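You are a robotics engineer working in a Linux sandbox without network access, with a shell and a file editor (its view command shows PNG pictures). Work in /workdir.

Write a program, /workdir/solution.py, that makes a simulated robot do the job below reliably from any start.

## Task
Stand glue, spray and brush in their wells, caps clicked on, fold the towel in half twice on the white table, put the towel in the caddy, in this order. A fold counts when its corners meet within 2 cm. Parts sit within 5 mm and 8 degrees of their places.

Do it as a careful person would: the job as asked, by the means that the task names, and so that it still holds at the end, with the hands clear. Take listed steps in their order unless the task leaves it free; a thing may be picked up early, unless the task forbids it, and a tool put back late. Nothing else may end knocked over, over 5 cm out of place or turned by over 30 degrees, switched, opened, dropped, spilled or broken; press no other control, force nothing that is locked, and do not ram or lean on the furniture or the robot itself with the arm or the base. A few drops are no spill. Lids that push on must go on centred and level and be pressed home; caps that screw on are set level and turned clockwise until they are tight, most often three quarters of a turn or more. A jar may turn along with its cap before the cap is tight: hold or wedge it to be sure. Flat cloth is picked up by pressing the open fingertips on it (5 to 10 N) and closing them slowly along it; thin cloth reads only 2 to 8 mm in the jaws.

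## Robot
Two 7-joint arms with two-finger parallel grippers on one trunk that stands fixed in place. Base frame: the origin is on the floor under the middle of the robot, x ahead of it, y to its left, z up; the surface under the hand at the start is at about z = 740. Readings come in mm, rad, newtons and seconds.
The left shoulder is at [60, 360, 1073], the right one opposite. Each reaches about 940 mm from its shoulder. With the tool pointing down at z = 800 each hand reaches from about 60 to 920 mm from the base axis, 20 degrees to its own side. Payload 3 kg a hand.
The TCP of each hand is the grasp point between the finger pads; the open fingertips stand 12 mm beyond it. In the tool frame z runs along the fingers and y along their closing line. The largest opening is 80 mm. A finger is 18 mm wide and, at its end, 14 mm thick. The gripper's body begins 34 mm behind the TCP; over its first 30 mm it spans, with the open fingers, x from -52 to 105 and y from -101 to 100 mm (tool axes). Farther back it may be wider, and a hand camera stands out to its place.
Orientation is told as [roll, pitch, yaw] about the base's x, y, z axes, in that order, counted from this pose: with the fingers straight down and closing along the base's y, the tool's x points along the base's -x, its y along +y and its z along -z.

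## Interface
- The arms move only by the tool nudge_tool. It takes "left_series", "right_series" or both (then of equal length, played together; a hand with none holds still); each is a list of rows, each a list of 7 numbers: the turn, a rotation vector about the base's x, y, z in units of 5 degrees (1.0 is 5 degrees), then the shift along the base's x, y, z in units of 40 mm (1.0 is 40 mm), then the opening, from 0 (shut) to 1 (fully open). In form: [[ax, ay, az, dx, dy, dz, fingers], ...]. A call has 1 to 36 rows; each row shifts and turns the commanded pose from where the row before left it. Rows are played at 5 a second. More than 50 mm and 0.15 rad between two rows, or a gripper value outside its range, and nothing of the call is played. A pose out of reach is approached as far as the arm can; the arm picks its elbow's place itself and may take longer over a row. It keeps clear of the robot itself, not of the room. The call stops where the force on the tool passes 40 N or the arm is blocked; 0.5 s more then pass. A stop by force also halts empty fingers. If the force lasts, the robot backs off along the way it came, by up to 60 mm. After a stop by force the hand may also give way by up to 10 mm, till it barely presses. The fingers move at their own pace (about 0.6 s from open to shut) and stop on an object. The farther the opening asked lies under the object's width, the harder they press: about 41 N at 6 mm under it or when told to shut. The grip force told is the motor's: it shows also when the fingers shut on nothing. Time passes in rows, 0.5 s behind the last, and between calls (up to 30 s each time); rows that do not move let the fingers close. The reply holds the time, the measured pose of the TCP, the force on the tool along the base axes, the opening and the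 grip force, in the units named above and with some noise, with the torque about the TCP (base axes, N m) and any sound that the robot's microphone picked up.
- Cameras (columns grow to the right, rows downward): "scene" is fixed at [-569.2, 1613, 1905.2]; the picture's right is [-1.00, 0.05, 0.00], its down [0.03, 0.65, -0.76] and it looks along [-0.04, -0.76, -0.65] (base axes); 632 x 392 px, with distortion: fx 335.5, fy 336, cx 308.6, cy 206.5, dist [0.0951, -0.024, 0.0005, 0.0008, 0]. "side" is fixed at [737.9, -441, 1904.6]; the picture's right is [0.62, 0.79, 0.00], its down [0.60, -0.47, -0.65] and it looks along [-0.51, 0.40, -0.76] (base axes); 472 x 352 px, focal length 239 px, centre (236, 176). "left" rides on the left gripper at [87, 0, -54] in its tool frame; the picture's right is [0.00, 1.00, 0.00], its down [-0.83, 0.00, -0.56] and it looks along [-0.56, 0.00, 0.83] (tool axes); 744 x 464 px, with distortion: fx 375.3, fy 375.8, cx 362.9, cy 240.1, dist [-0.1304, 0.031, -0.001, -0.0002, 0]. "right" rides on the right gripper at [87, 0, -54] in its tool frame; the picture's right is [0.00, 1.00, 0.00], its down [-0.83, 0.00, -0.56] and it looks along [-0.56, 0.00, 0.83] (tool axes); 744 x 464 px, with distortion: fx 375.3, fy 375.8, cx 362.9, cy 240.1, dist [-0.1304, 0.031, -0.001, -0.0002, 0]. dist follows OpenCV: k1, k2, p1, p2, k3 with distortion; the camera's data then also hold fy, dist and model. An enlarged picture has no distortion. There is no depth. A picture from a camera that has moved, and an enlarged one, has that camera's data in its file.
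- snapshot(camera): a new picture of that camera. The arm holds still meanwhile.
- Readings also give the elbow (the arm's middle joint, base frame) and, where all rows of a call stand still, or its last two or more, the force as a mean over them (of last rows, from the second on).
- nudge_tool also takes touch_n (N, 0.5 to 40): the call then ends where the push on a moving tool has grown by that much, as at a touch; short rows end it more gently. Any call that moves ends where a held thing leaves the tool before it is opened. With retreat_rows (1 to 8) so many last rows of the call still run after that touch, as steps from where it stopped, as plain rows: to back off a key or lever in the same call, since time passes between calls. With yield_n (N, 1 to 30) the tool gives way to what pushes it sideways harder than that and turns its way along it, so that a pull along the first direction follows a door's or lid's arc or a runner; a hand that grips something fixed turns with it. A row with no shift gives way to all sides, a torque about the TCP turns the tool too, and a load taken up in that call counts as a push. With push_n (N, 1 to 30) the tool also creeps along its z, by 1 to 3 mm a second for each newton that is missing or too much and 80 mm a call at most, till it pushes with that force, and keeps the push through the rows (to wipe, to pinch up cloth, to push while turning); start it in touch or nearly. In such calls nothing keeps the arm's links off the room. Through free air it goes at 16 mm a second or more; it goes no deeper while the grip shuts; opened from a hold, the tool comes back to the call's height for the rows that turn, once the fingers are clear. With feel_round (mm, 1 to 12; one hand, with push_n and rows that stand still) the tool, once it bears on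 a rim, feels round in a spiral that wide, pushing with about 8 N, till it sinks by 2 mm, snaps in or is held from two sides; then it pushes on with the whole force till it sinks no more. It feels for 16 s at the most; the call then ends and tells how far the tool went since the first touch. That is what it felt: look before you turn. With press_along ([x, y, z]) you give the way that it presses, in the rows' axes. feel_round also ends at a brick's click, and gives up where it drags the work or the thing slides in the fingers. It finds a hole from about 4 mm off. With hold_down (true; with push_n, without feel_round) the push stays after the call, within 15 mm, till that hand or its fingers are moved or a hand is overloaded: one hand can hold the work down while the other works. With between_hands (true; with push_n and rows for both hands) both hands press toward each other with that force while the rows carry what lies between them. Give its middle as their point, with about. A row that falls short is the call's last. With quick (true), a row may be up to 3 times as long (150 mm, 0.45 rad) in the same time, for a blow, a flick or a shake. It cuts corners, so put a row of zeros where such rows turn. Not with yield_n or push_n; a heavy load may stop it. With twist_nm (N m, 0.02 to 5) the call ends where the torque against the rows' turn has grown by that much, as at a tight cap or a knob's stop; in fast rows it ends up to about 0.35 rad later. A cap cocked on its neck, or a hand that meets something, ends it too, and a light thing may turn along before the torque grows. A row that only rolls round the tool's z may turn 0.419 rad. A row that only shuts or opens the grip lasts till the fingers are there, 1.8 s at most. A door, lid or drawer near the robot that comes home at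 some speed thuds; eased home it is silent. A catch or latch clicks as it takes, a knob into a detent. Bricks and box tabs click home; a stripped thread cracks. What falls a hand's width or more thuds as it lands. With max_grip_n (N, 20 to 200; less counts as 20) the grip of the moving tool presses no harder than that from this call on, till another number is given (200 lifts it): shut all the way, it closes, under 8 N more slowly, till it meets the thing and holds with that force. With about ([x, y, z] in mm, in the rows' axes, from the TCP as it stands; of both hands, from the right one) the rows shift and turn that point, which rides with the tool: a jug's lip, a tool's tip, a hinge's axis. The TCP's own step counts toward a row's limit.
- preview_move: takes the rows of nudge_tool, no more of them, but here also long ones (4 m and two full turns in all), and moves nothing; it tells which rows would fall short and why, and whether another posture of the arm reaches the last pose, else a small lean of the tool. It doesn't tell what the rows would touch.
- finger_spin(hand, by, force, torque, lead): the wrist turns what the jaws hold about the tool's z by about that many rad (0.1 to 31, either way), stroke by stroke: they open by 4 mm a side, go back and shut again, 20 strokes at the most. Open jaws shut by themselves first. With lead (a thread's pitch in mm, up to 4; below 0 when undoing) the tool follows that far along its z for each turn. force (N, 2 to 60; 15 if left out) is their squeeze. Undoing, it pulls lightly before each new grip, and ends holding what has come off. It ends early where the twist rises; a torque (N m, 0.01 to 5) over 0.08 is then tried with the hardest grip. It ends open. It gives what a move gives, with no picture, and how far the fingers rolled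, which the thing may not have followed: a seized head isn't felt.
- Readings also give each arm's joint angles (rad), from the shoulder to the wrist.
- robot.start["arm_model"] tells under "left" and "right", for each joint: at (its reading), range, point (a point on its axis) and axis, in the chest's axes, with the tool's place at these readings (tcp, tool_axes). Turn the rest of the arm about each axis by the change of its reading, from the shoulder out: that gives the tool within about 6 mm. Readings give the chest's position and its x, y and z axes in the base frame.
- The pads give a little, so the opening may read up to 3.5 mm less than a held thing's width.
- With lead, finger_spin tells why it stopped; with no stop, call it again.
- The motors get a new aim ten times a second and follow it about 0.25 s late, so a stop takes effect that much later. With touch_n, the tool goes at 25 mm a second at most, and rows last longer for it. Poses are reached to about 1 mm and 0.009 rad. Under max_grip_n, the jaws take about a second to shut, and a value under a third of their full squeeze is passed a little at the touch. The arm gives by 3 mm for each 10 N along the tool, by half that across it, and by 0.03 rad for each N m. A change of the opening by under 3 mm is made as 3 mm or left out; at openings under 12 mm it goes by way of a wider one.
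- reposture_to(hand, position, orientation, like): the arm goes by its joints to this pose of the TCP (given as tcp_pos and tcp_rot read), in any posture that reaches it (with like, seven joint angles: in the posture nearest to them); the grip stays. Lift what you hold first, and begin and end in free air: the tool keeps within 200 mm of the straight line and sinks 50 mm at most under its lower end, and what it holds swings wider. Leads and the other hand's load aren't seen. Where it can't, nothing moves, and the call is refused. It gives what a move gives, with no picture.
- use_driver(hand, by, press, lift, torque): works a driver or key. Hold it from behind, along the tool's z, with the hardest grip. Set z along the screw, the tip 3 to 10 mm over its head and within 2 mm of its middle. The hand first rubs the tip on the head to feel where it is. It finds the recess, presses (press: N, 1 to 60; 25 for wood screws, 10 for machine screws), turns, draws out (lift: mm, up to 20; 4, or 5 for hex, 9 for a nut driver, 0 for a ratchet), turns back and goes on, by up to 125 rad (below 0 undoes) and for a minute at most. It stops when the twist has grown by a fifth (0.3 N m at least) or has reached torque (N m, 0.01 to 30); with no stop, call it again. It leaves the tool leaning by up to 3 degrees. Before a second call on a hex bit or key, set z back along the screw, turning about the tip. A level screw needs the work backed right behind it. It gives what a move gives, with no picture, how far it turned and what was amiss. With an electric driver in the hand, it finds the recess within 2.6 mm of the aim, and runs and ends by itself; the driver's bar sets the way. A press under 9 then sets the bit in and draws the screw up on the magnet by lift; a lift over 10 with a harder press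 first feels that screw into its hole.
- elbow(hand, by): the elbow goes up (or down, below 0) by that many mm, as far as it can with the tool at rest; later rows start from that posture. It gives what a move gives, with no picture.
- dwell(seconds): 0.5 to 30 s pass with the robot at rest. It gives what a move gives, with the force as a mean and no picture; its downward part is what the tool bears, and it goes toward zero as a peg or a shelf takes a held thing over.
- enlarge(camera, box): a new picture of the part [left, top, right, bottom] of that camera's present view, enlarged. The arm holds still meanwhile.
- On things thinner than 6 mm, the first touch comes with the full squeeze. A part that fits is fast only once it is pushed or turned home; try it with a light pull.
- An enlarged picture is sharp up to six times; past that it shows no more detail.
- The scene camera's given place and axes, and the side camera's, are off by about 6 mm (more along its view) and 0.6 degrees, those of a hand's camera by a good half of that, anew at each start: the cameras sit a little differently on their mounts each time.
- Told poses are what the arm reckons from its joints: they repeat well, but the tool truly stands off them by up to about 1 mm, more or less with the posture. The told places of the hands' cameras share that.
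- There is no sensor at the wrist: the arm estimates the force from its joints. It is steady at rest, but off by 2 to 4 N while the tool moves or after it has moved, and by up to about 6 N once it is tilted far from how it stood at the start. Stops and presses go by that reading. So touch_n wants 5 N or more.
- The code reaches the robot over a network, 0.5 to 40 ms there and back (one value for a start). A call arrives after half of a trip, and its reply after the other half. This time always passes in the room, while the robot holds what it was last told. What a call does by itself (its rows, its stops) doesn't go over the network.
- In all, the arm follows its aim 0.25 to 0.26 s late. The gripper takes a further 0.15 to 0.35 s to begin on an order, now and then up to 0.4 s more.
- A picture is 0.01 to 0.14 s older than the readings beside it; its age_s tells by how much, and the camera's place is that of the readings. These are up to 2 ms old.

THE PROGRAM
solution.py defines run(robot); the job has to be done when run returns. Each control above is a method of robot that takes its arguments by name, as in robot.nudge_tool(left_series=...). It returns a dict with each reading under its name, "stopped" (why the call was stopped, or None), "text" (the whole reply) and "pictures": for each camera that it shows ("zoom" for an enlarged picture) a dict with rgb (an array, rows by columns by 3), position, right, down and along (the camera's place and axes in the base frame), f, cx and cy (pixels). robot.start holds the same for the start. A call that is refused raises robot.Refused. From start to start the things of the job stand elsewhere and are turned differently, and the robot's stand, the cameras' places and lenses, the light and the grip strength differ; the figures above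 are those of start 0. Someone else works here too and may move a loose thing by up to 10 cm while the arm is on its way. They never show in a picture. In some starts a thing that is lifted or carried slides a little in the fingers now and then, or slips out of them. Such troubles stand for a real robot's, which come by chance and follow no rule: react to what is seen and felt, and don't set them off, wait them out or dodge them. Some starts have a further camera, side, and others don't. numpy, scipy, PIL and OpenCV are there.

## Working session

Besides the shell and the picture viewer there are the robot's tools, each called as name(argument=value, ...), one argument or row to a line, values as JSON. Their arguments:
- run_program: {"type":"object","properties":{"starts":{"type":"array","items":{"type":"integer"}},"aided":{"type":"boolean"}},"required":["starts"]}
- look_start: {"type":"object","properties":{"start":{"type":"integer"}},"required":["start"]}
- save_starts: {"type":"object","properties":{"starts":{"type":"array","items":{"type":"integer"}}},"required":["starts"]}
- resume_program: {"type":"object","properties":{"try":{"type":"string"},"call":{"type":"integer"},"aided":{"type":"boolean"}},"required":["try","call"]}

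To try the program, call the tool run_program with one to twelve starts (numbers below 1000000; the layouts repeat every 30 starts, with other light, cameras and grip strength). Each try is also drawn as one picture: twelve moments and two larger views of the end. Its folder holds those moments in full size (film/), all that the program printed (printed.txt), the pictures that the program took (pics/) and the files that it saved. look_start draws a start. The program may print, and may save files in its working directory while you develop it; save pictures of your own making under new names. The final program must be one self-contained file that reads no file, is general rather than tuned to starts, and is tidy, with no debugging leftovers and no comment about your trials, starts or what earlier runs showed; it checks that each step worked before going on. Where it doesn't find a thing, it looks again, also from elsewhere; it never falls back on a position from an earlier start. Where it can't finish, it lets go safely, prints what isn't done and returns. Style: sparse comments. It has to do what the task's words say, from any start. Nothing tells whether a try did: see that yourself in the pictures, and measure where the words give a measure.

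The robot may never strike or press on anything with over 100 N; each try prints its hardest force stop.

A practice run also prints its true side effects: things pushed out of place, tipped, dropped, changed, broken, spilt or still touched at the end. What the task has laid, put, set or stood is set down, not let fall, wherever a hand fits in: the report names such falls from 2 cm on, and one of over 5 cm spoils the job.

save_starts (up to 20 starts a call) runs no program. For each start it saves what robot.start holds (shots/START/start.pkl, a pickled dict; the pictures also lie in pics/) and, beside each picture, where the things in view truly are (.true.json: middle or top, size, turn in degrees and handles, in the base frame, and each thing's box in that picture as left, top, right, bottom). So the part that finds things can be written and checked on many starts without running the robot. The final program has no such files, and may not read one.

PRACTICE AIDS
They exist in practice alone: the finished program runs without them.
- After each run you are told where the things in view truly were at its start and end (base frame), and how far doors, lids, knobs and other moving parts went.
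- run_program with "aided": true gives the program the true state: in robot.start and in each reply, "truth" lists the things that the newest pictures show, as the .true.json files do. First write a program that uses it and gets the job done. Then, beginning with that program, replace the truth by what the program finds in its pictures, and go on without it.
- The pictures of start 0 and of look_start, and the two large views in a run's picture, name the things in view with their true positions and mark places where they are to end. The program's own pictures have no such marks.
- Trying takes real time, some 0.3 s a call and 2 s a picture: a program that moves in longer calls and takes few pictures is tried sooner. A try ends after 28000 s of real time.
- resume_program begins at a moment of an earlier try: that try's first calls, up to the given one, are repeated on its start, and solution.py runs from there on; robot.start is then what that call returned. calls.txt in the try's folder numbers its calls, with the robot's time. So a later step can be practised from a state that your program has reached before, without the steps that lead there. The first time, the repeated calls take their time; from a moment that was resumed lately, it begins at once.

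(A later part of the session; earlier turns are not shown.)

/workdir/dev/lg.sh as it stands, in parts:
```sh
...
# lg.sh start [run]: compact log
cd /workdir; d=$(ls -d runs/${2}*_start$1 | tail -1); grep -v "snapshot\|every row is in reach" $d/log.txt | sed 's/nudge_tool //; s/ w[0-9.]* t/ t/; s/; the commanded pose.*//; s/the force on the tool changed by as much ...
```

run_program(
  starts=[54,55,56,57,58,59,60,61,62,63,64,65],
  aided=true,
)

```text
start 54: the program ran to its end; ended at 3402 s after 1851 calls; force stops 0; side effects: none; picture: runs/115_start54/film.png
truly, at the start (base frame, mm): glue stick middle [538.0, 120.0, 786.0], turned -20.0 degrees; bed spray middle [423.0, 162.0, 792.0], turned -20.0 degrees; nozzle brush middle [439.0, 31.0, 752.0], turned 70.0 degrees; glue cap middle [403.0, 106.0, 757.0], turned -20.0 degrees; spray cap middle [517.0, 64.0, 760.0], turned -20.0 degrees; towel middle [457.0, -262.0, 765.0], its own corners [[417.0, -278.0, 742.0], [486.0, -343.0, 744.0], [401.0, -327.0, 741.0], [453.0, -149.0, 741.0]], 17% lying open; white table top [646.0, -283.0, 740.0], turned -90.0 degrees; caddy top [461.0, 90.0, 744.0], turned -20.0 degrees; caddy middle [471.0, 118.0, 756.0], turned -20.0 degrees; fan carrier middle [636.0, 539.0, 764.0], turned 0.0 degrees
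truly, at the end (base frame, mm): glue stick middle [443.0, 248.0, 786.0], turned -20.0 degrees; bed spray middle [510.0, 224.0, 792.0], turned -20.0 degrees; nozzle brush middle [574.0, 198.0, 795.0], turned 160.0 degrees; glue cap middle [443.0, 248.0, 822.0], turned -5.0 degrees; spray cap middle [510.0, 224.0, 830.0], turned -20.0 degrees; towel middle [445.0, 81.0, 749.0], its own corners [[484.0, -19.0, 745.0], [466.0, -20.0, 745.0], [476.0, -20.0, 757.0], [480.0, -18.0, 748.0]], 26% lying open; white table top [646.0, -283.0, 740.0], turned -90.0 degrees; caddy top [461.0, 90.0, 744.0], turned -20.0 degrees; folded teal t-shirt middle [461.0, -741.0, 771.0], turned -89.0 degrees; folded teal t-shirt middle [469.0, -737.0, 750.0], turned -91.0 degrees; fan carrier middle [636.0, 539.0, 764.0], turned 0.0 degrees

start 55: the program ran to its end; ended at 518 s after 366 calls; force stops 0; side effects: none; picture: runs/115_start55/film.png
truly, at the start (base frame, mm): glue stick middle [488.0, 141.0, 786.0], turned -99.0 degrees; bed spray middle [507.0, 261.0, 792.0], turned -99.0 degrees; nozzle brush middle [381.0, 221.0, 752.0], turned -9.0 degrees; glue cap middle [448.0, 271.0, 757.0], turned -99.0 degrees; spray cap middle [429.0, 150.0, 760.0], turned -99.0 degrees; towel middle [466.0, -270.0, 766.0], its own corners [[411.0, -283.0, 751.0], [486.0, -359.0, 741.0], [409.0, -321.0, 782.0], [427.0, -164.0, 741.0]], 20% lying open; white table top [646.0, -233.0, 740.0], turned -90.0 degrees; caddy top [443.0, 211.0, 744.0], turned -99.0 degrees; caddy middle [473.0, 206.0, 756.0], turned -99.0 degrees; fan carrier middle [636.0, 589.0, 764.0], turned 0.0 degrees; box leaflet middle [935.0, 107.0, 873.0], turned -90.0 degrees; winder leaflet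 middle [935.0, -343.0, 873.0], turned -90.0 degrees
truly, at the end (base frame, mm): glue stick middle [595.0, 257.0, 786.0], turned -99.0 degrees; bed spray middle [585.0, 189.0, 792.0], turned -113.0 degrees; nozzle brush middle [575.0, 121.0, 795.0], turned 171.0 degrees; glue cap middle [595.0, 257.0, 822.0], turned -85.0 degrees; spray cap middle [585.0, 189.0, 830.0], turned -99.0 degrees; towel middle [661.0, -205.0, 750.0], its own corners [[534.0, -120.0, 745.0], [824.0, -202.0, 765.0], [822.0, -173.0, 743.0], [571.0, -138.0, 741.0]], 33% lying open; white table top [646.0, -233.0, 740.0], turned -90.0 degrees; caddy top [443.0, 211.0, 744.0], turned -99.0 degrees; winder leaflet middle [935.0, -343.0, 873.0], turned -90.0 degrees; caddy middle [473.0, 206.0, 756.0], turned -99.0 degrees; box leaflet middle [935.0, 107.0, 873.0], turned -90.0 degrees
Not done: folding the towel twice; putting the towel in the caddy (the left hand was stopped on its way: out of reach).
The hands are not clear: the left hand was stopped on its way: out of reach.

start 56: the program ran to its end; ended at 655 s after 452 calls; force stops 0; side effects: none; picture: runs/115_start56/film.png
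truly, at the start (base frame, mm): glue stick middle [614.0, 72.0, 786.0], turned -96.0 degrees; bed spray middle [627.0, 193.0, 792.0], turned -96.0 degrees; nozzle brush middle [503.0, 146.0, 752.0], turned -6.0 degrees; glue cap middle [567.0, 200.0, 757.0], turned -96.0 degrees; spray cap middle [555.0, 78.0, 760.0], turned -96.0 degrees; towel middle [566.0, -277.0, 763.0], its own corners [[524.0, -285.0, 741.0], [559.0, -379.0, 760.0], [562.0, -264.0, 796.0], [620.0, -171.0, 741.0]], 24% lying open; white table top [746.0, -283.0, 740.0], turned -90.0 degrees; caddy top [566.0, 139.0, 744.0], turned -96.0 degrees; caddy middle [596.0, 136.0, 756.0], turned -96.0 degrees; fan carrier middle [736.0, 539.0, 764.0], turned 0.0 degrees
truly, at the end (base frame, mm): glue stick middle [716.0, 194.0, 786.0], turned -96.0 degrees; bed spray middle [709.0, 125.0, 792.0], turned -96.0 degrees; nozzle brush middle [701.0, 56.0, 795.0], turned -170.0 degrees; glue cap middle [716.0, 194.0, 822.0], turned -96.0 degrees; spray cap middle [709.0, 125.0, 830.0], turned -96.0 degrees; towel middle [562.0, 141.0, 749.0], its own corners [[481.0, 69.0, 748.0], [475.0, 86.0, 750.0], [487.0, 80.0, 765.0], [488.0, 65.0, 748.0]], 26% lying open; white table top [746.0, -283.0, 740.0], turned -90.0 degrees; caddy top [566.0, 139.0, 744.0], turned -96.0 degrees; folded teal t-shirt middle [561.0, -741.0, 771.0], turned -89.0 degrees; folded teal t-shirt middle [570.0, -737.0, 750.0], turned -91.0 degrees

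start 57: the program ran to its end; ended at 425 s after 326 calls; force stops 0; side effects: none; picture: runs/115_start57/film.png
truly, at the start (base frame, mm): glue stick middle [562.0, 199.0, 786.0], turned 104.0 degrees; bed spray middle [591.0, 81.0, 792.0], turned 104.0 degrees; nozzle brush middle [691.0, 167.0, 752.0], turned -166.0 degrees; glue cap middle [649.0, 95.0, 757.0], turned 104.0 degrees; spray cap middle [620.0, 214.0, 760.0], turned 104.0 degrees; towel middle [445.0, -292.0, 770.0], its own corners [[398.0, -308.0, 746.0], [449.0, -404.0, 741.0], [388.0, -350.0, 753.0], [472.0, -174.0, 741.0]], 18% lying open; white table top [646.0, -333.0, 740.0], turned -90.0 degrees; caddy top [630.0, 152.0, 744.0], turned 104.0 degrees; caddy middle [601.0, 145.0, 756.0], turned 104.0 degrees; fan carrier middle [636.0, 489.0, 764.0], turned 0.0 degrees
truly, at the end (base frame, mm): glue stick middle [509.0, 50.0, 786.0], turned 104.0 degrees; bed spray middle [492.0, 118.0, 792.0], turned 104.0 degrees; nozzle brush middle [474.0, 186.0, 795.0], turned -75.0 degrees; glue cap middle [509.0, 50.0, 822.0], turned 103.0 degrees; spray cap middle [492.0, 118.0, 830.0], turned 103.0 degrees; towel middle [627.0, 151.0, 749.0], its own corners [[710.0, 87.0, 748.0], [706.0, 85.0, 750.0], [706.0, 81.0, 745.0], [710.0, 82.0, 746.0]], 25% lying open; white table top [646.0, -333.0, 740.0], turned -90.0 degrees; caddy top [630.0, 152.0, 744.0], turned 104.0 degrees; folded teal t-shirt middle [461.0, -791.0, 771.0], turned -89.0 degrees; folded teal t-shirt middle [469.0, -787.0, 750.0], turned -91.0 degrees; fan carrier middle [636.0, 489.0, 764.0], turned 0.0 degrees

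start 58: the program ran to its end; ended at 1124 s after 681 calls; force stops 0; side effects: none; picture: runs/115_start58/film.png
truly, at the start (base frame, mm): glue stick middle [544.0, 253.0, 786.0], turned 137.0 degrees; bed spray middle [633.0, 170.0, 792.0], turned 137.0 degrees; nozzle brush middle [670.0, 297.0, 752.0], turned -133.0 degrees; glue cap middle [674.0, 214.0, 757.0], turned 137.0 degrees; spray cap middle [585.0, 297.0, 760.0], turned 137.0 degrees; towel middle [518.0, -308.0, 765.0], its own corners [[481.0, -330.0, 741.0], [564.0, -408.0, 741.0], [472.0, -367.0, 788.0], [509.0, -162.0, 741.0]], 24% lying open; white table top [696.0, -283.0, 740.0], turned -90.0 degrees; caddy top [626.0, 251.0, 744.0], turned 137.0 degrees; caddy middle [606.0, 229.0, 756.0], turned 137.0 degrees; fan carrier middle [686.0, 539.0, 764.0], turned 0.0 degrees
truly, at the end (base frame, mm): glue stick middle [581.0, 99.0, 786.0], turned 122.0 degrees; bed spray middle [529.0, 147.0, 792.0], turned 137.0 degrees; nozzle brush middle [477.0, 195.0, 795.0], turned -42.0 degrees; glue cap middle [581.0, 99.0, 822.0], turned 135.0 degrees; spray cap middle [529.0, 147.0, 830.0], turned 137.0 degrees; towel middle [622.0, 238.0, 749.0], its own corners [[727.0, 221.0, 749.0], [724.0, 218.0, 745.0], [721.0, 212.0, 745.0], [719.0, 222.0, 752.0]], 25% lying open; white table top [696.0, -283.0, 740.0], turned -90.0 degrees; caddy top [626.0, 251.0, 744.0], turned 137.0 degrees; folded teal t-shirt middle [511.0, -741.0, 771.0], turned -89.0 degrees; folded teal t-shirt middle [520.0, -737.0, 750.0], turned -91.0 degrees; fan carrier middle [686.0, 539.0, 764.0], turned 0.0 degrees

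start 59: the program ran to its end; ended at 438 s after 333 calls; force stops 0; side effects: none; picture: runs/115_start59/film.png
truly, at the start (base frame, mm): glue stick middle [438.0, 171.0, 786.0], turned 155.0 degrees; bed spray middle [549.0, 120.0, 792.0], turned 155.0 degrees; nozzle brush middle [544.0, 252.0, 752.0], turned -115.0 degrees; glue cap middle [574.0, 175.0, 757.0], turned 155.0 degrees; spray cap middle [463.0, 226.0, 760.0], turned 155.0 degrees; towel middle [450.0, -352.0, 766.0], its own corners [[404.0, -378.0, 741.0], [497.0, -454.0, 752.0], [414.0, -400.0, 792.0], [424.0, -220.0, 741.0]], 23% lying open; white table top [646.0, -333.0, 740.0], turned -90.0 degrees; caddy top [517.0, 195.0, 744.0], turned 155.0 degrees; fan carrier middle [636.0, 489.0, 764.0], turned 0.0 degrees; caddy middle [505.0, 168.0, 756.0], turned 155.0 degrees
truly, at the end (base frame, mm): glue stick middle [521.0, 36.0, 786.0], turned 155.0 degrees; bed spray middle [457.0, 66.0, 792.0], turned 155.0 degrees; nozzle brush middle [395.0, 94.0, 795.0], turned 155.0 degrees; glue cap middle [521.0, 36.0, 822.0], turned 139.0 degrees; spray cap middle [457.0, 66.0, 830.0], turned 156.0 degrees; towel middle [517.0, 190.0, 748.0], its own corners [[618.0, 215.0, 749.0], [616.0, 213.0, 753.0], [621.0, 209.0, 745.0], [622.0, 213.0, 748.0]], 26% lying open; white table top [646.0, -333.0, 740.0], turned -90.0 degrees; caddy top [517.0, 196.0, 744.0], turned 155.0 degrees; folded teal t-shirt middle [461.0, -791.0, 771.0], turned -89.0 degrees; folded teal t-shirt middle [470.0, -787.0, 750.0], turned -91.0 degrees; fan carrier middle [636.0, 489.0, 764.0], turned 0.0 degrees

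start 60: the program ran to its end; ended at 464 s after 349 calls; force stops 0; side effects: none; picture: runs/115_start60/film.png
truly, at the start (base frame, mm): glue stick middle [535.0, 191.0, 786.0], turned 7.0 degrees; bed spray middle [413.0, 177.0, 792.0], turned 7.0 degrees; nozzle brush middle [487.0, 67.0, 752.0], turned 97.0 degrees; glue cap middle [421.0, 117.0, 757.0], turned 7.0 degrees; spray cap middle [542.0, 132.0, 760.0], turned 7.0 degrees; towel middle [480.0, -156.0, 765.0], its own corners [[434.0, -187.0, 760.0], [498.0, -250.0, 758.0], [407.0, -207.0, 741.0], [508.0, -67.0, 741.0]], 18% lying open; white table top [646.0, -183.0, 740.0], turned -90.0 degrees; caddy top [480.0, 129.0, 744.0], turned 7.0 degrees; caddy middle [476.0, 159.0, 756.0], turned 7.0 degrees; winder leaflet middle [935.0, -293.0, 873.0], turned -90.0 degrees
truly, at the end (base frame, mm): glue stick middle [392.0, 263.0, 786.0], turned 7.0 degrees; bed spray middle [462.0, 271.0, 792.0], turned 7.0 degrees; nozzle brush middle [531.0, 279.0, 795.0], turned -172.0 degrees; glue cap middle [392.0, 263.0, 822.0], turned 7.0 degrees; spray cap middle [462.0, 271.0, 830.0], turned 7.0 degrees; towel middle [477.0, 118.0, 748.0], its own corners [[551.0, 46.0, 750.0], [556.0, 48.0, 748.0], [552.0, 44.0, 747.0], [550.0, 43.0, 745.0]], 25% lying open; white table top [646.0, -183.0, 740.0], turned -90.0 degrees; caddy top [480.0, 129.0, 744.0], turned 7.0 degrees; folded teal t-shirt middle [461.0, -641.0, 771.0], turned -89.0 degrees; folded teal t-shirt middle [469.0, -637.0, 750.0], turned -91.0 degrees; fan carrier middle [636.0, 639.0, 764.0], turned 0.0 degrees

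start 61: the program ran to its end; ended at 762 s after 498 calls; force stops 0; side effects: none; picture: runs/115_start61/film.png
truly, at the start (base frame, mm): glue stick middle [380.0, 237.0, 786.0], turned 127.0 degrees; bed spray middle [453.0, 139.0, 792.0], turned 127.0 degrees; nozzle brush middle [512.0, 257.0, 752.0], turned -143.0 degrees; glue cap middle [501.0, 175.0, 757.0], turned 127.0 degrees; spray cap middle [428.0, 273.0, 760.0], turned 127.0 degrees; towel middle [453.0, -236.0, 766.0], its own corners [[401.0, -241.0, 749.0], [463.0, -329.0, 748.0], [393.0, -293.0, 767.0], [478.0, -121.0, 741.0]], 20% lying open; white table top [646.0, -233.0, 740.0], turned -90.0 degrees; caddy top [461.0, 220.0, 744.0], turned 127.0 degrees; caddy middle [437.0, 202.0, 756.0], turned 127.0 degrees; fan carrier middle [636.0, 589.0, 764.0], turned 0.0 degrees
truly, at the end (base frame, mm): glue stick middle [388.0, 78.0, 786.0], turned 112.0 degrees; bed spray middle [346.0, 136.0, 792.0], turned 127.0 degrees; nozzle brush middle [304.0, 189.0, 795.0], turned -52.0 degrees; glue cap middle [388.0, 78.0, 822.0], turned 127.0 degrees; spray cap middle [346.0, 136.0, 830.0], turned 112.0 degrees; towel middle [454.0, 204.0, 749.0], its own corners [[546.0, 152.0, 751.0], [550.0, 157.0, 751.0], [552.0, 167.0, 749.0], [547.0, 168.0, 755.0]], 26% lying open; white table top [646.0, -233.0, 740.0], turned -90.0 degrees; caddy top [461.0, 220.0, 744.0], turned 127.0 degrees; folded teal t-shirt middle [461.0, -691.0, 771.0], turned -89.0 degrees; folded teal t-shirt middle [470.0, -687.0, 750.0], turned -91.0 degrees; fan carrier middle [636.0, 589.0, 764.0], turned 0.0 degrees

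start 62: the program ran to its end; ended at 1763 s after 994 calls; force stops 0; side effects: none; picture: runs/115_start62/film.png
truly, at the start (base frame, mm): glue stick middle [455.0, 82.0, 786.0], turned -133.0 degrees; bed spray middle [538.0, 171.0, 792.0], turned -133.0 degrees; nozzle brush middle [412.0, 208.0, 752.0], turned -43.0 degrees; glue cap middle [495.0, 212.0, 757.0], turned -133.0 degrees; spray cap middle [411.0, 123.0, 760.0], turned -133.0 degrees; towel middle [454.0, -276.0, 763.0], its own corners [[396.0, -277.0, 752.0], [459.0, -368.0, 749.0], [410.0, -301.0, 795.0], [470.0, -143.0, 741.0]], 25% lying open; white table top [646.0, -333.0, 740.0], turned -90.0 degrees; caddy top [457.0, 165.0, 744.0], turned -133.0 degrees; caddy middle [479.0, 144.0, 756.0], turned -133.0 degrees; fan carrier middle [636.0, 489.0, 764.0], turned 0.0 degrees; winder leaflet middle [935.0, -443.0, 873.0], turned -90.0 degrees
truly, at the end (base frame, mm): glue stick middle [610.0, 118.0, 786.0], turned -133.0 degrees; bed spray middle [561.0, 68.0, 792.0], turned -118.0 degrees; nozzle brush middle [514.0, 16.0, 795.0], turned 137.0 degrees; glue cap middle [610.0, 118.0, 822.0], turned -134.0 degrees; spray cap middle [561.0, 68.0, 830.0], turned -133.0 degrees; towel middle [575.0, -313.0, 743.0], its own corners [[699.0, -474.0, 757.0], [439.0, -460.0, 747.0], [461.0, -148.0, 741.0], [713.0, -184.0, 752.0]], 89% lying open; white table top [646.0, -333.0, 740.0], turned -90.0 degrees; caddy top [457.0, 165.0, 744.0], turned -133.0 degrees; folded teal t-shirt middle [461.0, -791.0, 771.0], turned -89.0 degrees; folded teal t-shirt middle [470.0, -787.0, 750.0], turned -91.0 degrees; fan carrier middle [636.0, 489.0, 764.0], turned 0.0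 degrees
Not done: folding the towel twice; putting the towel in the caddy (the towel could not be spread out).

start 63: the program ran to its end; ended at 596 s after 428 calls; force stops 0; side effects: none; picture: runs/115_start63/film.png
truly, at the start (base frame, mm): glue stick middle [478.0, 104.0, 786.0], turned 8.0 degrees; bed spray middle [357.0, 88.0, 792.0], turned 8.0 degrees; nozzle brush middle [432.0, -21.0, 752.0], turned 98.0 degrees; glue cap middle [365.0, 29.0, 757.0], turned 8.0 degrees; spray cap middle [486.0, 45.0, 760.0], turned 8.0 degrees; towel middle [467.0, -154.0, 767.0], its own corners [[417.0, -163.0, 741.0], [473.0, -250.0, 748.0], [400.0, -206.0, 777.0], [476.0, -37.0, 745.0]], 20% lying open; white table top [646.0, -233.0, 740.0], turned -90.0 degrees; caddy top [424.0, 41.0, 744.0], turned 8.0 degrees; caddy middle [420.0, 71.0, 756.0], turned 8.0 degrees; winder leaflet middle [935.0, -343.0, 873.0], turned -90.0 degrees
truly, at the end (base frame, mm): glue stick middle [336.0, 175.0, 786.0], turned 48.0 degrees; bed spray middle [404.0, 183.0, 792.0], turned 22.0 degrees; nozzle brush middle [475.0, 193.0, 795.0], turned -172.0 degrees; glue cap middle [336.0, 175.0, 822.0], turned -7.0 degrees; spray cap middle [404.0, 183.0, 830.0], turned 7.0 degrees; towel middle [411.0, 30.0, 749.0], its own corners [[480.0, -49.0, 745.0], [484.0, -34.0, 750.0], [489.0, -43.0, 750.0], [485.0, -45.0, 750.0]], 25% lying open; white table top [646.0, -233.0, 740.0], turned -90.0 degrees; caddy top [424.0, 41.0, 744.0], turned 8.0 degrees; folded teal t-shirt middle [461.0, -691.0, 771.0], turned -89.0 degrees; folded teal t-shirt middle [470.0, -687.0, 750.0], turned -91.0 degrees; fan carrier middle [636.0, 589.0, 764.0],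 turned 0.0 degrees

start 64: the program ran to its end; ended at 834 s after 534 calls; force stops 0; side effects: none; picture: runs/115_start64/film.png
truly, at the start (base frame, mm): glue stick middle [444.0, 26.0, 786.0], turned -97.0 degrees; bed spray middle [459.0, 147.0, 792.0], turned -97.0 degrees; nozzle brush middle [335.0, 102.0, 752.0], turned -7.0 degrees; glue cap middle [400.0, 154.0, 757.0], turned -97.0 degrees; spray cap middle [384.0, 33.0, 760.0], turned -97.0 degrees; towel middle [459.0, -289.0, 765.0], its own corners [[409.0, -304.0, 744.0], [484.0, -377.0, 757.0], [405.0, -321.0, 810.0], [448.0, -155.0, 741.0]], 23% lying open; white table top [646.0, -333.0, 740.0], turned -90.0 degrees; caddy top [397.0, 94.0, 744.0], turned -97.0 degrees; caddy middle [427.0, 90.0, 756.0], turned -97.0 degrees; fan carrier middle [636.0, 489.0, 764.0], turned 0.0 degrees
truly, at the end (base frame, mm): glue stick middle [549.0, 146.0, 786.0], turned -82.0 degrees; bed spray middle [539.0, 76.0, 792.0], turned -97.0 degrees; nozzle brush middle [531.0, 6.0, 795.0], turned -111.0 degrees; glue cap middle [549.0, 146.0, 822.0], turned -98.0 degrees; spray cap middle [539.0, 76.0, 830.0], turned -97.0 degrees; towel middle [387.0, 101.0, 753.0], its own corners [[318.0, 34.0, 745.0], [320.0, 28.0, 746.0], [321.0, 27.0, 748.0], [328.0, 43.0, 762.0]], 23% lying open; white table top [646.0, -333.0, 740.0], turned -90.0 degrees; caddy top [397.0, 94.0, 744.0], turned -97.0 degrees; folded teal t-shirt middle [461.0, -791.0, 771.0], turned -89.0 degrees; folded teal t-shirt middle [470.0, -787.0, 750.0], turned -91.0 degrees; fan carrier middle [636.0, 489.0, 764.0], turned 0.0 degrees

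start 65: the program ran to its end; ended at 1159 s after 744 calls; force stops 0; side effects: none; picture: runs/115_start65/film.png
truly, at the start (base frame, mm): glue stick middle [456.0, 385.0, 786.0], turned 141.0 degrees; bed spray middle [551.0, 309.0, 792.0], turned 141.0 degrees; nozzle brush middle [579.0, 438.0, 752.0], turned -129.0 degrees; glue cap middle [589.0, 356.0, 757.0], turned 141.0 degrees; spray cap middle [493.0, 432.0, 760.0], turned 141.0 degrees; towel middle [531.0, -126.0, 766.0], its own corners [[486.0, -145.0, 741.0], [560.0, -223.0, 745.0], [467.0, -180.0, 744.0], [519.0, -8.0, 741.0]], 19% lying open; white table top [696.0, -183.0, 740.0], turned -90.0 degrees; caddy top [539.0, 389.0, 744.0], turned 141.0 degrees; caddy middle [520.0, 366.0, 756.0], turned 141.0 degrees; box leaflet middle [985.0, 157.0, 873.0], turned -90.0 degrees; fan carrier middle [686.0, 639.0, 764.0], turned 0.0 degrees; winder leaflet middle [985.0, -293.0, 873.0], turned -90.0 degrees
truly, at the end (base frame, mm): glue stick middle [503.0, 234.0, 786.0], turned 171.0 degrees; bed spray middle [449.0, 278.0, 792.0], turned 142.0 degrees; nozzle brush middle [394.0, 321.0, 795.0], turned -34.0 degrees; glue cap middle [503.0, 234.0, 822.0], turned 127.0 degrees; spray cap middle [449.0, 278.0, 830.0], turned 137.0 degrees; towel middle [537.0, 373.0, 749.0], its own corners [[645.0, 357.0, 745.0], [637.0, 343.0, 751.0], [635.0, 360.0, 761.0], [639.0, 369.0, 762.0]], 27% lying open; white table top [696.0, -183.0, 740.0], turned -90.0 degrees; caddy top [539.0, 389.0, 744.0], turned 141.0 degrees; folded teal t-shirt middle [511.0, -641.0, 771.0], turned -89.0 degrees; folded teal t-shirt middle [519.0, -637.0, 750.0], turned -91.0 degrees; caddy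 middle [520.0, 366.0, 756.0], turned 141.0 degrees; fan carrier middle [686.0, 639.0, 764.0], turned 0.0 degrees
```

```bash
cd /workdir; for s in 54 55 56 57 58 59 60 61 62 63 64 65; do echo "== $s"; grep -E "^(STOWED|FLAT|FOLDED|STRIP|REL (PACK|look|dragged)|EVEN|IN TRAY|FAILED|CRASH|NOTE|TROUBLE|CURL|STATE|TAKE up)" runs/115_start$s/log.txt | sed 's/np.float64//g' | awk '/^CURL/{c=c" "$2$3"s"$5;n++;next} /^FLAT/{print n, c; n=0; c=""} {print}' ; done | cut -c1-170 > /tmp/o.txt; wc /tmp/o.txt; head -190 /tmp/o.txt
```

```text
  411  4495 22257 /tmp/o.txt
== 54
STOWED at call 177 182.2
NOTE straightened left [ 0.4 -0.3  0.   2.5 -0.   0.9 -0.9]
NOTE lost
1  [(5.5),(-21.2)]s-1
FLAT at call 292 418.8
STRIP top-bottom [[-2, 4, 1], [3, 2, 2]]
NOTE straightened right [-0.1  0.  -0.1  2.3 -0.   0.8 -1.7]
FOLDED 1 at call 313 True True [161. 317.] 0.5 [4. 7. 2. 3.]
TAKE up [[8, 19, 3], [8, 19, 1], [-7, 37, 2], [-5, 33, 1]] [2.8, 2.5] [2, -2]
REL PACKET spread 32 / 32 [[8, 11, 1], [-8, -4, 1], [-16, -10, 6], [10, 4, 3]] [29.8, 30.1]
FOLDED 2 at call 340 True False [161. 169.] 0.255 [20. 12.  9.  5.]
NOTE straightened left [ 0.2 -0.4 -0.   2.7 -0.   0.9 -1.4]
NOTE lost
NOTE straightened left [ 0.7  0.6  0.   1.4 -0.   1.1 -0.9]
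1  [(-0.4),(5.0)]s-11
FLAT at call 497 815.0
STRIP top-bottom [[6, -10, 11], [7, -1, 18]]
FOLDED 1 at call 516 True True [161. 324.] 0.505 [10.  8.  4.  6.]
TAKE up [[7, 17, 19], [6, 18, 1], [-2, 31, 12], [-3, 29, 1]] [2.2, 3.7] [1, -2]
TAKE up [[9, 19, 21], [7, 16, 1], [-13, 39, 12], [-14, 39, 1]] [4.0, 3.7] [-1, -1]
REL PACKET spread 45 / 50 [[-10, -16, 21], [-10, -14, 1], [10, 14, 3], [24, 14, 1]] [29.4, 29.8]
FOLDED 2 at call 552 True False [165. 181.] 0.268 [23. 11. 11. 22.]
NOTE straightened right [-0.3  0.4  0.2  1.9  0.1  0.9 -1.7]
1  [(-3.3),(-18.2)]s9
FLAT at call 858 1511.9
STRIP top-bottom [[-1, 5, 1], [3, 11, 0]]
FOLDED 1 at call 877 True True [159. 320.] 0.504 [4. 5. 3. 4.]
TAKE up [[4, 19, 5], [4, 20, 5], [5, 21, 2], [5, 19, 1]] [2.8, 3.7] [2, -2]
REL PACKET spread 28 / 29 [[-16, -6, 5], [-3, 1, 7], [8, 9, 1], [3, -1, 10]] [30.4, 29.8]
FOLDED 2 at call 906 True True [165. 165.] 0.259 [11.  3.  7. 25.]
EVEN [165.  165.1] 30 3.9
NOTE reposture refused it found no way there; nothing moved
NOTE straightened left [-2.2 -0.9  2.6  1.1  0.5  1.2 -1.1]
NOTE reposture refused it found no way there; nothing moved
NOTE straightened left [-2.2 -0.9  2.7  1.1  0.5  1.2 -1.1]
NOTE straightened left [ 0.7  0.6  0.   1.4 -0.   1.1 -0.9]
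NOTE reposture refused it found no way there; nothing moved
NOTE straightened left [-2.2 -0.9  2.6  1.1  0.5  1.2 -1.1]
NOTE reposture refused it found no way there; nothing moved
NOTE straightened left [-2.2 -0.8  2.6  1.2  0.5  1.2 -1.1]
NOTE reposture refused it found no way there; nothing moved
NOTE straightened left [-2.3 -0.8  2.9  1.1  0.2  1.2 -1. ]
NOTE straightened right [-0.2  0.3  0.1  2.  -0.   0.9 -1.7]
NOTE reposture refused it found no way there; nothing moved
NOTE straightened left [-2.2 -0.9  2.6  1.2  0.5  1.2 -1.1]
NOTE straightened left [ 0.2 -0.4 -0.   2.7  0.   0.9 -1.4]
2  [(4.2),(8.5)]s2 [(-6.9),(5.1)]s3
FLAT at call 1206 2181.2
STRIP top-bottom [[1, 4, 6], [7, 3, 12]]
FOLDED 1 at call 1225 True True [159. 320.] 0.505 [4. 4. 3. 4.]
TAKE up [[5, 21, 16], [5, 21, 4], [7, 17, 7], [8, 16, 1]] [3.4, 4.0] [-1, -2]
REL PACKET spread 22 / 25 [[9, 6, 1], [0, -6, 21], [0, 6, 9], [-5, -12, 9]] [30.1, 30.1]
FOLDED 2 at call 1252 True True [161. 162.] 0.256 [3. 3. 5. 6.]
EVEN [160.8 162.3] 21 1.9
NOTE reposture refused it found no way there; nothing moved
NOTE straightened left [-2.3 -0.8  2.8  1.2  0.3  1.1 -1.1]
NOTE straightened right [-0.2  0.3 -0.   1.9  0.   0.9 -1.7]
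NOTE straightened left [ 0.2 -0.4 -0.   2.7  0.   0.9 -1.4]
3  [(-2.9),(12.5)]s-1 [(8.4),(4.0)]s-3 [(4.7),(5.6)]s0
FLAT at call 1398 2556.9
STRIP top-bottom [[1, 0, 3], [11, 8, 17]]
FOLDED 1 at call 1417 True True [158. 318.] 0.503 [4. 2. 3. 3.]
TAKE up [[6, 19, 21], [6, 18, 3], [7, 17, 7], [6, 18, 1]] [2.5, 6.2] [0, -1]
TAKE up [[-2, 24, 20], [-2, 25, 3], [9, 16, 7], [11, 13, 1]] [2.8, 6.2] [0, -2]
REL PACKET spread 110 / 110 [[28, 42, 4], [28, 36, 19], [-30, -36, 5], [-28, -52, 6]] [30.1, 29.8]
FOLDED 2 at call 1454 True False [193. 208.] 0.309 [56. 56. 36.  4.]
NOTE straightened right [-0.3  0.4  0.2  1.9  0.3  0.9 -1.8]
NOTE straightened left [ 0.6  0.8  0.1  1.2  0.   1.1 -0.9]
4  [(14.7),(0.7)]s-5 [(13.4),(3.9)]s-2 [(9.1),(-2.6)]s4 [(8.9),(3.2)]s-2
FLAT at call 1741 3234.7
STRIP top-bottom [[3, -11, 10], [2, -5, 6]]
FOLDED 1 at call 1760 True True [159. 323.] 0.507 [3. 5. 3. 3.]
TAKE up [[7, 20, 4], [8, 18, 1], [5, 20, 14], [5, 20, 4]] [2.8, 4.0] [0, -1]
REL PACKET spread 18 / 18 [[-5, -4, 1], [12, 2, 1], [1, 4, 11], [-1, -2, 3]] [29.8, 29.8]
FOLDED 2 at call 1787 True True [162. 162.] 0.253 [6. 3. 7. 5.]
EVEN [161.7 161.9] 0 1.8
EVEN rise 12.9
NOTE straightened left [ 0.2 -0.4 -0.   2.7 -0.   0.9 -1.4]
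STATE [ 492. -213.  -49.] local [ 129. -275.] -29
REL look spread 18 / 18 [[-5, -4, 1], [12, 2, 1], [1, 4, 11], [-1, -2, 3]] [80.0, 80.0]
STATE [ 587. -186.  115.] local [ 210. -218.] 135
REL look spread 18 / 18 [[6, 0, 1], [-12, 0, 1], [-2, -4, 11], [2, 0, 3]] [80.0, 80.0]
REL dragged spread 17 / 17 [[6, 0, 5], [-11, -2, 5], [-3, 0, 17], [3, 0, 9]] [4.7, 80.0]
STATE [443.  86. 467.] local [-17. -10.] 126
REL look spread 18 / 18 [[6, 0, 5], [-12, 0, 5], [-2, 0, 17], [2, 2, 8]] [79.7, 80.0]
IN TRAY [162. 167.] 0.255 [ 8.  6.  6. 15.] 3394.4
== 55
NOTE right brush [571. 101. 845.]
STOWED at call 194 199.6
NOTE straightened left [ 0.2 -0.3  0.   2.6 -0.   0.9 -1.1]
1  [(4.2),(-1.1)]s5
FLAT at call 261 342.3
STRIP top-bottom [[-1, -3, 11], [1, 2, 2]]
NOTE straightened right [ 0.3  0.  -0.3  2.4  0.   0.8 -1.6]
FOLDED 1 at call 282 True True [159. 319.] 0.503 [5. 4. 4. 4.]
TAKE up [[2, 23, 1], [8, 14, 1], [6, 20, 11], [6, 19, 1]] [2.4, 4.2] [0, 0]
TAKE up [[-12, 45, 1], [-9, 45, 1], [10, 19, 11], [11, 15, 1]] [2.8, 4.2] [0, 0]
REL PACKET spread 47 / 47 [[-32, -26, 4], [0, -2, 1], [0, 6, 1], [6, 2, 1]] [29.7, 30.1]
FOLDED 2 at call 318 True False [171. 181.] 0.27 [13. 14. 15. 31.]
FAILED the left hand was stopped on its way: out of reach
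== 56
NOTE desync left [-1.  1. -8.]
NOTE desync left [ 1. -0.  9.]
STOWED at call 181 190.1
1  [(-2.6),(3.0)]s-2
FLAT at call 252 326.7
STRIP top-bottom [[1, 1, 11], [12, 8, 12]]
FOLDED 1 at call 271 True True [159. 319.] 0.502 [3. 6. 4. 3.]
TAKE up [[5, 20, 13], [6, 19, 1], [-3, 31, 13], [2, 23, 1]] [3.3, 4.1] [-2, -1]
REL PACKET spread 19 / 25 [[5, 10, 1], [5, -8, 18], [-9, 0, 1], [-5, 0, 1]] [30.0, 30.0]
FOLDED 2 at call 298 True True [161. 168.] 0.261 [12.  2.  5. 10.]
EVEN [161.  167.8] 18 5.9
1  [(5.3),(2.9)]s-1
FLAT at call 342 485.4
STRIP top-bottom [[4, -7, 9], [5, 3, 13]]
NOTE straightened right [-0.1  0.1  0.1  2.2 -0.   0.8 -1.5]
FOLDED 1 at call 363 True True [160. 318.] 0.502 [7. 6. 3. 3.]
TAKE up [[5, 18, 14], [5, 18, 1], [3, 22, 9], [4, 22, 1]] [3.0, 4.1] [-2, -2]
REL PACKET spread 21 / 23 [[-6, 0, 4], [10, 2, 4], [6, 0, 21], [-8, -6, 4]] [30.0, 30.0]
NOTE straightened left [ 0.4  0.4  0.2  1.9  0.3  0.7 -1.2]
NOTE straightened right [-0.1  0.2  0.3  2.2  0.4  0.8 -1.7]
FOLDED 2 at call 395 True True [162. 164.] 0.258 [7. 5. 8. 9.]
EVEN [162.3 164.3] 14 1.5
EVEN rise 18.7
STATE [529. -84. -46.] local [225. -14.] 50
REL look spread 21 / 23 [[-6, 0, 4], [10, 2, 4], [6, 0, 21], [-8, -6, 4]] [79.5, 79.5]
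NOTE straightened right [ 0.4  0.   0.2  2.4 -0.   0.8 -1.2]
STATE [ 483. -104.   83.] local [250. -57.] 179
REL look spread 21 / 22 [[4, -5, 4], [-10, 7, 6], [-4, 3, 20], [9, -3, 4]] [79.5, 79.5]
REL dragged spread 24 / 24 [[-4, -7, 9], [-10, 10, 11], [4, 7, 25], [4, -10, 9]] [4.1, 79.5]
STATE [564. 145. 401.] local [-7. -3.] 137
REL look spread 25 / 25 [[-3, -6, 8], [-9, 12, 10], [3, 6, 25], [4, -10, 8]] [79.5, 79.5]
IN TRAY [168. 171.] 0.258 [10.  6. 22. 17.] 646.6
== 57
NOTE desync left [-1.  2. -9.]
NOTE desync left [ 2. -1.  9.]
STOWED at call 178 181.4
1  [(1.6),(5.1)]s-4
FLAT at call 224 271.6
STRIP top-bottom [[0, -4, 4], [2, 1, 2]]
FOLDED 1 at call 243 True True [159. 319.] 0.504 [6. 4. 3. 4.]
TAKE up [[5, 18, 3], [6, 17, 1], [6, 20, 5], [7, 19, 1]] [3.7, 3.7] [0, -1]
REL PACKET spread 9 / 9 [[-4, -2, 3], [0, -1, 6], [4, 1, 1], [0, 1, 3]] [29.9, 29.9]
FOLDED 2 at call 270 True True [161. 162.] 0.257 [5. 2. 6. 4.]
EVEN [160.8 162. ] 0 2.6
EVEN rise 3.8
STATE [ 491. -160.  -43.] local [-267.  213.] -147
REL look spread 9 / 9 [[-4, -2, 3], [0, -1, 6], [4, 1, 1], [0, 1, 3]] [79.9, 79.6]
STATE [641. -68.  44.] local [-214.   45.] -60
REL look spread 9 / 9 [[2, -4, 3], [1, 1, 6], [-1, 4, 1], [-1, -1, 3]] [79.9, 79.6]
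REL dragged spread 8 / 8 [[2, 3, 8], [-2, 2, 10], [-2, -4, 5], [2, -2, 6]] [3.7, 79.6]
STATE [622. 154. 141.] local [5. 9.] 37
REL look spread 7 / 8 [[2, 4, 8], [-2, 2, 10], [-2, -2, 5], [2, -2, 6]] [79.9, 79.6]
IN TRAY [163. 164.] 0.248 [29.  5.  3.  3.] 416.3
== 58
STOWED at call 177 178.4
1  [(1.6),(-1.6)]s3
FLAT at call 223 276.4
STRIP top-bottom [[4, -2, 13], [0, 1, 4]]
FOLDED 1 at call 242 True True [159. 319.] 0.502 [7. 5. 6. 4.]
TAKE up [[5, 18, 5], [7, 15, 1], [6, 23, 14], [8, 19, 1]] [2.7, 4.2] [1, 0]
REL PACKET spread 25 / 25 [[-2, -3, 2], [-10, -12, 1], [2, 3, 7], [10, 4, 1]] [30.4, 30.0]
FOLDED 2 at call 269 True False [161. 169.] 0.26 [12. 11.  7. 10.]
NOTE straightened right [ 0.2  0.8 -0.   1.2  0.   1.2 -1.4]
1  [(-0.5),(0.1)]s7
FLAT at call 364 550.2
STRIP top-bottom [[-2, 4, 2], [2, 4, 2]]
FOLDED 1 at call 383 True True [158. 320.] 0.502 [4. 4. 4. 4.]
TAKE up [[3, 18, 3], [4, 19, 1], [5, 20, 6], [6, 15, 4]] [2.3, 4.2] [1, 0]
TAKE up [[2, 18, 3], [2, 23, 1], [8, 24, 5], [13, 17, 4]] [3.0, 4.2] [2, -1]
REL PACKET spread 26 / 26 [[-2, 0, 1], [0, -12, 1], [16, 8, 1], [0, 0, 3]] [29.6, 30.4]
NOTE straightened left [ 0.4  0.3  0.2  2.   0.3  0.7 -1.2]
NOTE straightened right [-0.2  0.1  0.4  2.3  0.5  0.7 -1.7]
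FOLDED 2 at call 423 True True [162. 162.] 0.257 [8. 3. 5. 7.]
EVEN [162.2 162.3] 21 1.5
2  [(-5.1),(8.4)]s-5 [(-2.0),(-4.1)]s0
FLAT at call 576 959.4
STRIP top-bottom [[4, 5, 0], [5, 7, 2]]
FOLDED 1 at call 595 True True [159. 321.] 0.504 [9. 3. 3. 6.]
TAKE up [[6, 17, 3], [7, 18, 1], [5, 18, 4], [5, 19, 4]] [4.2, 4.2] [1, 0]
REL PACKET spread 12 / 12 [[-6, 0, 3], [0, 0, 1], [6, 1, 1], [0, -4, 6]] [30.0, 30.0]
NOTE straightened left [ 0.5  0.3  0.2  2.   0.3  0.7 -1.2]
NOTE straightened right [-0.1  0.1  0.3  2.3  0.5  0.7 -1.7]
FOLDED 2 at call 626 True True [160. 163.] 0.258 [2. 3. 7. 3.]
EVEN [160.  163.4] 0 1.6
EVEN rise 4.0
STATE [ 493. -103.  -44.] local [-145.  349.] 179
REL look spread 12 / 12 [[-6, 0, 3], [0, 0, 1], [6, 1, 1], [0, -4, 6]] [80.2, 80.2]
STATE [750.  70.  77.] local [-213.   47.] -60
```

```bash
cd /workdir; sed -n 191,420p /tmp/o.txt | grep -v "NOTE straightened\|NOTE desync\|^STATE\|^REL look"; for r in 113 115; do for d in runs/${r}_*; do echo -n "$(basename $d) "; grep '^#' $d/log.txt | awk '{s+=substr($3,2)} END{printf "%d(%d) ", s, NR}'; stat -c %y $d/log.txt | cut -c12-19; done; done
```

```text
REL dragged spread 12 / 14 [[3, 2, 9], [1, -2, 5], [-1, -8, 5], [-5, 4, 12]] [3.8, 80.2]
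IN TRAY [160. 162.] 0.241 [32.  5.  4.  2.] 1116.8
== 59
STOWED at call 178 184.3
1  [(5.5),(-5.5)]s-1
FLAT at call 229 282.6
STRIP top-bottom [[-1, -3, 6], [3, 0, 5]]
FOLDED 1 at call 248 True True [160. 318.] 0.506 [3. 6. 3. 2.]
TAKE up [[6, 16, 5], [6, 16, 1], [4, 22, 8], [4, 22, 1]] [4.0, 4.0] [-3, -1]
REL PACKET spread 8 / 9 [[-3, -1, 3], [0, -1, 8], [5, 1, 1], [0, 1, 3]] [30.2, 29.9]
FOLDED 2 at call 276 True True [160. 162.] 0.257 [4. 3. 5. 3.]
EVEN [160. 162.] 0 1.6
EVEN rise 7.1
REL dragged spread 8 / 11 [[-2, 2, 10], [-4, 0, 12], [2, -4, 5], [2, 0, 9]] [3.2, 79.9]
IN TRAY [160. 162.] 0.248 [24.  6.  2.  2.] 427.1
== 60
STOWED at call 177 178.0
1  [(-3.0),(-1.7)]s0
FLAT at call 247 307.0
STRIP top-bottom [[2, -4, 2], [2, 0, 2]]
FOLDED 1 at call 268 True True [160. 321.] 0.505 [5. 5. 5. 2.]
TAKE up [[6, 19, 3], [7, 18, 1], [3, 20, 3], [4, 20, 1]] [4.2, 4.3] [-1, -1]
REL PACKET spread 9 / 9 [[-2, 0, 5], [-3, 0, 3], [2, 2, 3], [5, -2, 1]] [30.2, 30.2]
FOLDED 2 at call 295 True True [161. 162.] 0.26 [4. 4. 6. 4.]
EVEN [161.  162.4] 0 1.7
EVEN rise 4.6
REL dragged spread 7 / 8 [[-2, 3, 10], [5, 2, 8], [1, -2, 7], [-1, -2, 5]] [4.0, 79.7]
IN TRAY [160. 165.] 0.248 [20.  8.  5.  5.] 456.1
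== 61
STOWED at call 176 182.6
1  [(-4.1),(0.4)]s2
FLAT at call 241 307.9
STRIP top-bottom [[1, -1, 2], [1, 1, 2]]
FOLDED 1 at call 262 True True [160. 319.] 0.507 [5. 4. 4. 3.]
TAKE up [[6, 14, 3], [6, 14, 1], [-21, 53, 1], [-1, 28, 1]] [4.9, 3.8] [0, -2]
REL PACKET spread 22 / 23 [[16, 11, 1], [2, 1, 5], [-4, -1, 3], [-2, -2, 1]] [29.7, 29.7]
FOLDED 2 at call 290 True True [165. 168.] 0.263 [11.  4.  7. 10.]
EVEN [164.7 167.8] 24 1.5
2  [(10.4),(4.6)]s-1 [(-1.4),(-0.5)]s1
FLAT at call 395 595.6
STRIP top-bottom [[0, 3, 2], [3, 3, 6]]
FOLDED 1 at call 416 True True [160. 321.] 0.508 [5. 3. 3. 4.]
TAKE up [[7, 15, 7], [7, 14, 1], [5, 22, 6], [6, 21, 4]] [4.2, 4.2] [-1, -2]
REL PACKET spread 8 / 11 [[2, 2, 1], [-2, 0, 1], [-4, 0, 3], [2, -2, 11]] [30.4, 30.4]
FOLDED 2 at call 443 True True [160. 163.] 0.259 [4. 3. 5. 4.]
EVEN [160.1 162.9] 0 1.5
EVEN rise 2.7
REL dragged spread 16 / 17 [[-2, -10, 12], [2, -5, 11], [3, 5, 9], [-3, 6, 16]] [3.8, 79.8]
IN TRAY [162. 168.] 0.257 [12. 12.  7.  4.] 755.1
== 62
STOWED at call 179 189.5
4  [(12.2),(-6.1)]s-8 [(1.7),(10.3)]s7 [(17.6),(-8.3)]s-8 [(0.0),(6.7)]s6
FLAT at call 395 616.1
STRIP top-bottom [[0, 2, 1], [5, 7, 13]]
FOLDED 1 at call 416 True True [159. 319.] 0.503 [4. 4. 3. 2.]
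TAKE up [[2, 20, 14], [3, 20, 1], [6, 22, 7], [5, 22, 6]] [3.2, 4.0] [-2, 0]
REL PACKET spread 28 / 28 [[17, 8, 1], [0, 0, 14], [-10, -1, 1], [0, 0, 1]] [30.0, 30.4]
FOLDED 2 at call 446 True True [163. 166.] 0.26 [7. 4. 5. 9.]
EVEN [163.1 166.1] 28 1.9
NOTE lost
NOTE reposture refused it found no way there; nothing moved
NOTE reposture refused it found no way there; nothing moved
NOTE reposture refused it found no way there; nothing moved
NOTE reposture refused it found no way there; nothing moved
NOTE reposture refused it found no way there; nothing moved
NOTE reposture refused it found no way there; nothing moved
NOTE reposture refused it found no way there; nothing moved
NOTE reposture refused it found no way there; nothing moved
NOTE reposture refused it found no way there; nothing moved
NOTE reposture refused it found no way there; nothing moved
NOTE reposture refused it found no way there; nothing moved
NOTE reposture refused it found no way there; nothing moved
NOTE reposture refused it found no way there; nothing moved
FAILED the towel could not be spread out
== 63
TROUBLE the left hand was stopped on its way: stopped in row 7 (left hand): the held thing left the tool; the commanded pose is now the measured one
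STOWED at call 234 241.4
1  [(-3.3),(-4.0)]s2
FLAT at call 325 430.4
STRIP top-bottom [[1, 2, 11], [5, 1, 2]]
FOLDED 1 at call 346 True True [160. 321.] 0.505 [6. 4. 2. 5.]
TAKE up [[8, 16, 3], [7, 16, 1], [7, 17, 10], [7, 18, 1]] [4.4, 4.0] [0, -1]
REL PACKET spread 8 / 9 [[4, 1, 1], [0, -3, 7], [-4, 2, 5], [0, -1, 3]] [29.6, 30.0]
FOLDED 2 at call 373 True True [161. 162.] 0.258 [3. 3. 6. 4.]
EVEN [160.9 162.1] 0 2.5
EVEN rise 10.7
REL dragged spread 16 / 18 [[-4, -6, 5], [0, 10, 11], [4, 1, 11], [0, -1, 10]] [3.6, 80.0]
IN TRAY [162. 165.] 0.251 [22.  6.  5.  3.] 587.1
== 64
NOTE felt 0.7
STOWED at call 186 201.1
1  [(-8.0),(-0.9)]s-3
FLAT at call 291 413.1
STRIP top-bottom [[4, -15, 9], [2, -3, 2]]
FOLDED 1 at call 310 True True [159. 322.] 0.508 [4. 4. 5. 3.]
TAKE up [[7, 17, 3], [8, 18, 1], [7, 19, 10], [7, 19, 1]] [3.0, 4.0] [1, -1]
REL PACKET spread 104 / 104 [[22, 47, 4], [30, 40, 1], [-24, -40, 1], [-22, -48, 1]] [30.5, 30.0]
FOLDED 2 at call 338 True False [186. 199.] 0.289 [44. 48. 25.  7.]
1  [(-3.0),(-2.0)]s3
FLAT at call 426 663.4
STRIP top-bottom [[1, -2, 5], [12, 13, 13]]
FOLDED 1 at call 445 True True [159. 322.] 0.506 [5. 3. 2. 6.]
TAKE up [[7, 19, 14], [7, 18, 1], [10, 19, 6], [11, 19, 1]] [5.0, 3.8] [-2, -1]
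REL PACKET spread 20 / 24 [[3, 0, 1], [-3, 0, 3], [-6, 2, 4], [12, -6, 17]] [29.8, 29.8]
FOLDED 2 at call 473 True True [163. 164.] 0.26 [5. 5. 8. 5.]
EVEN [163.1 164.1] 0 3.5
EVEN rise 11.5
REL dragged spread 17 / 23 [[-6, 2, 5], [-2, -2, 9], [2, -4, 10], [10, 10, 21]] [4.0, 80.0]
IN TRAY [149. 163.] 0.224 [17.  8. 26.  4.] 825.9
== 65
NOTE slid [-15. -19.   4.] 10
TROUBLE the left hand was stopped on its way: stopped in row 5 (left hand): the held thing left the tool; the commanded pose is now the measured one
STOWED at call 205 203.8
1  [(-6.0),(-1.5)]s-7
FLAT at call 253 297.3
STRIP top-bottom [[3, -8, 11], [2, -3, 2]]
FOLDED 1 at call 274 True True [158. 322.] 0.501 [4. 6. 6. 1.]
TAKE up [[5, 19, 3], [7, 17, 1], [-1, 30, 10], [5, 25, 1]] [3.4, 3.9] [0, -1]
REL PACKET spread 28 / 28 [[-3, -4, 5], [0, 0, 9], [21, 10, 1], [0, 0, 6]] [30.2, 30.0]
FOLDED 2 at call 300 True True [165. 167.] 0.261 [9. 8. 8. 8.]
EVEN [165.1 167.2] 23 2.6
1  [(1.8),(3.5)]s-9
FLAT at call 404 576.8
STRIP top-bottom [[8, -8, 14], [1, -4, 1]]
FOLDED 1 at call 423 True True [158. 320.] 0.501 [4. 5. 6. 2.]
TAKE up [[4, 18, 6], [4, 16, 5], [5, 19, 21], [5, 19, 7]] [2.5, 3.9] [0, -2]
TAKE up [[5, 18, 6], [4, 16, 5], [11, 16, 21], [13, 12, 7]] [2.2, 3.9] [0, -3]
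TAKE up [[-9, 38, 8], [-7, 35, 6], [13, 18, 19], [21, 7, 7]] [3.9, 3.9] [1, -3]
REL PACKET spread 49 / 51 [[-32, -25, 1], [2, -1, 1], [2, 10, 15], [-2, 1, 8]] [30.0, 30.2]
FOLDED 2 at call 475 True False [175. 183.] 0.274 [28. 16.  9. 31.]
NOTE lost
1  [(-1.0),(1.2)]s-10
FLAT at call 636 1005.8
STRIP top-bottom [[10, -12, 14], [2, -5, 2]]
FOLDED 1 at call 657 True True [159. 322.] 0.504 [7. 7. 6. 3.]
TAKE up [[2, 21, 6], [3, 20, 5], [-2, 38, 25], [-1, 33, 12]] [3.9, 3.9] [-2, 0]
REL PACKET spread 32 / 32 [[-2, 6, 1], [15, -21, 1], [2, 4, 15], [-5, -4, 12]] [29.7, 30.0]
FOLDED 2 at call 691 True True [161. 162.] 0.258 [6. 4. 7. 5.]
EVEN [160.9 162.3] 12 3.6
EVEN rise 13.4
REL dragged spread 26 / 28 [[8, -2, 5], [0, -16, 12], [-4, 2, 22], [0, 10, 23]] [4.5, 80.1]
IN TRAY [164. 172.] 0.261 [16. 13. 10.  5.] 1151.9
113_start42 1081(622) 08:18:17
113_start43 1074(724) 08:18:09
113_start44 941(517) 08:15:23
113_start45 902(392) 08:14:22
113_start46 1821(688) 08:30:34
113_start47 532(601) 08:09:22
113_start48 670(607) 08:13:02
113_start49 3853(1219) 09:04:44
113_start50 667(327) 08:11:14
113_start51 1244(500) 08:20:50
113_start52 1446(521) 08:23:38
113_start53 696(354) 08:10:53
115_start54 6957(1844) 11:20:46
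115_start55 1159(366) 09:42:29
115_start56 1347(452) 09:46:25
115_start57 889(326) 09:37:55
115_start58 2606(681) 10:07:05
115_start59 868(333) 09:38:48
115_start60 915(349) 09:39:34
115_start61 1734(498) 09:52:22
115_start62 3605(981) 10:23:48
115_start63 1219(428) 09:43:48
115_start64 1696(534) 09:52:41
115_start65 2475(744) 10:05:43
```

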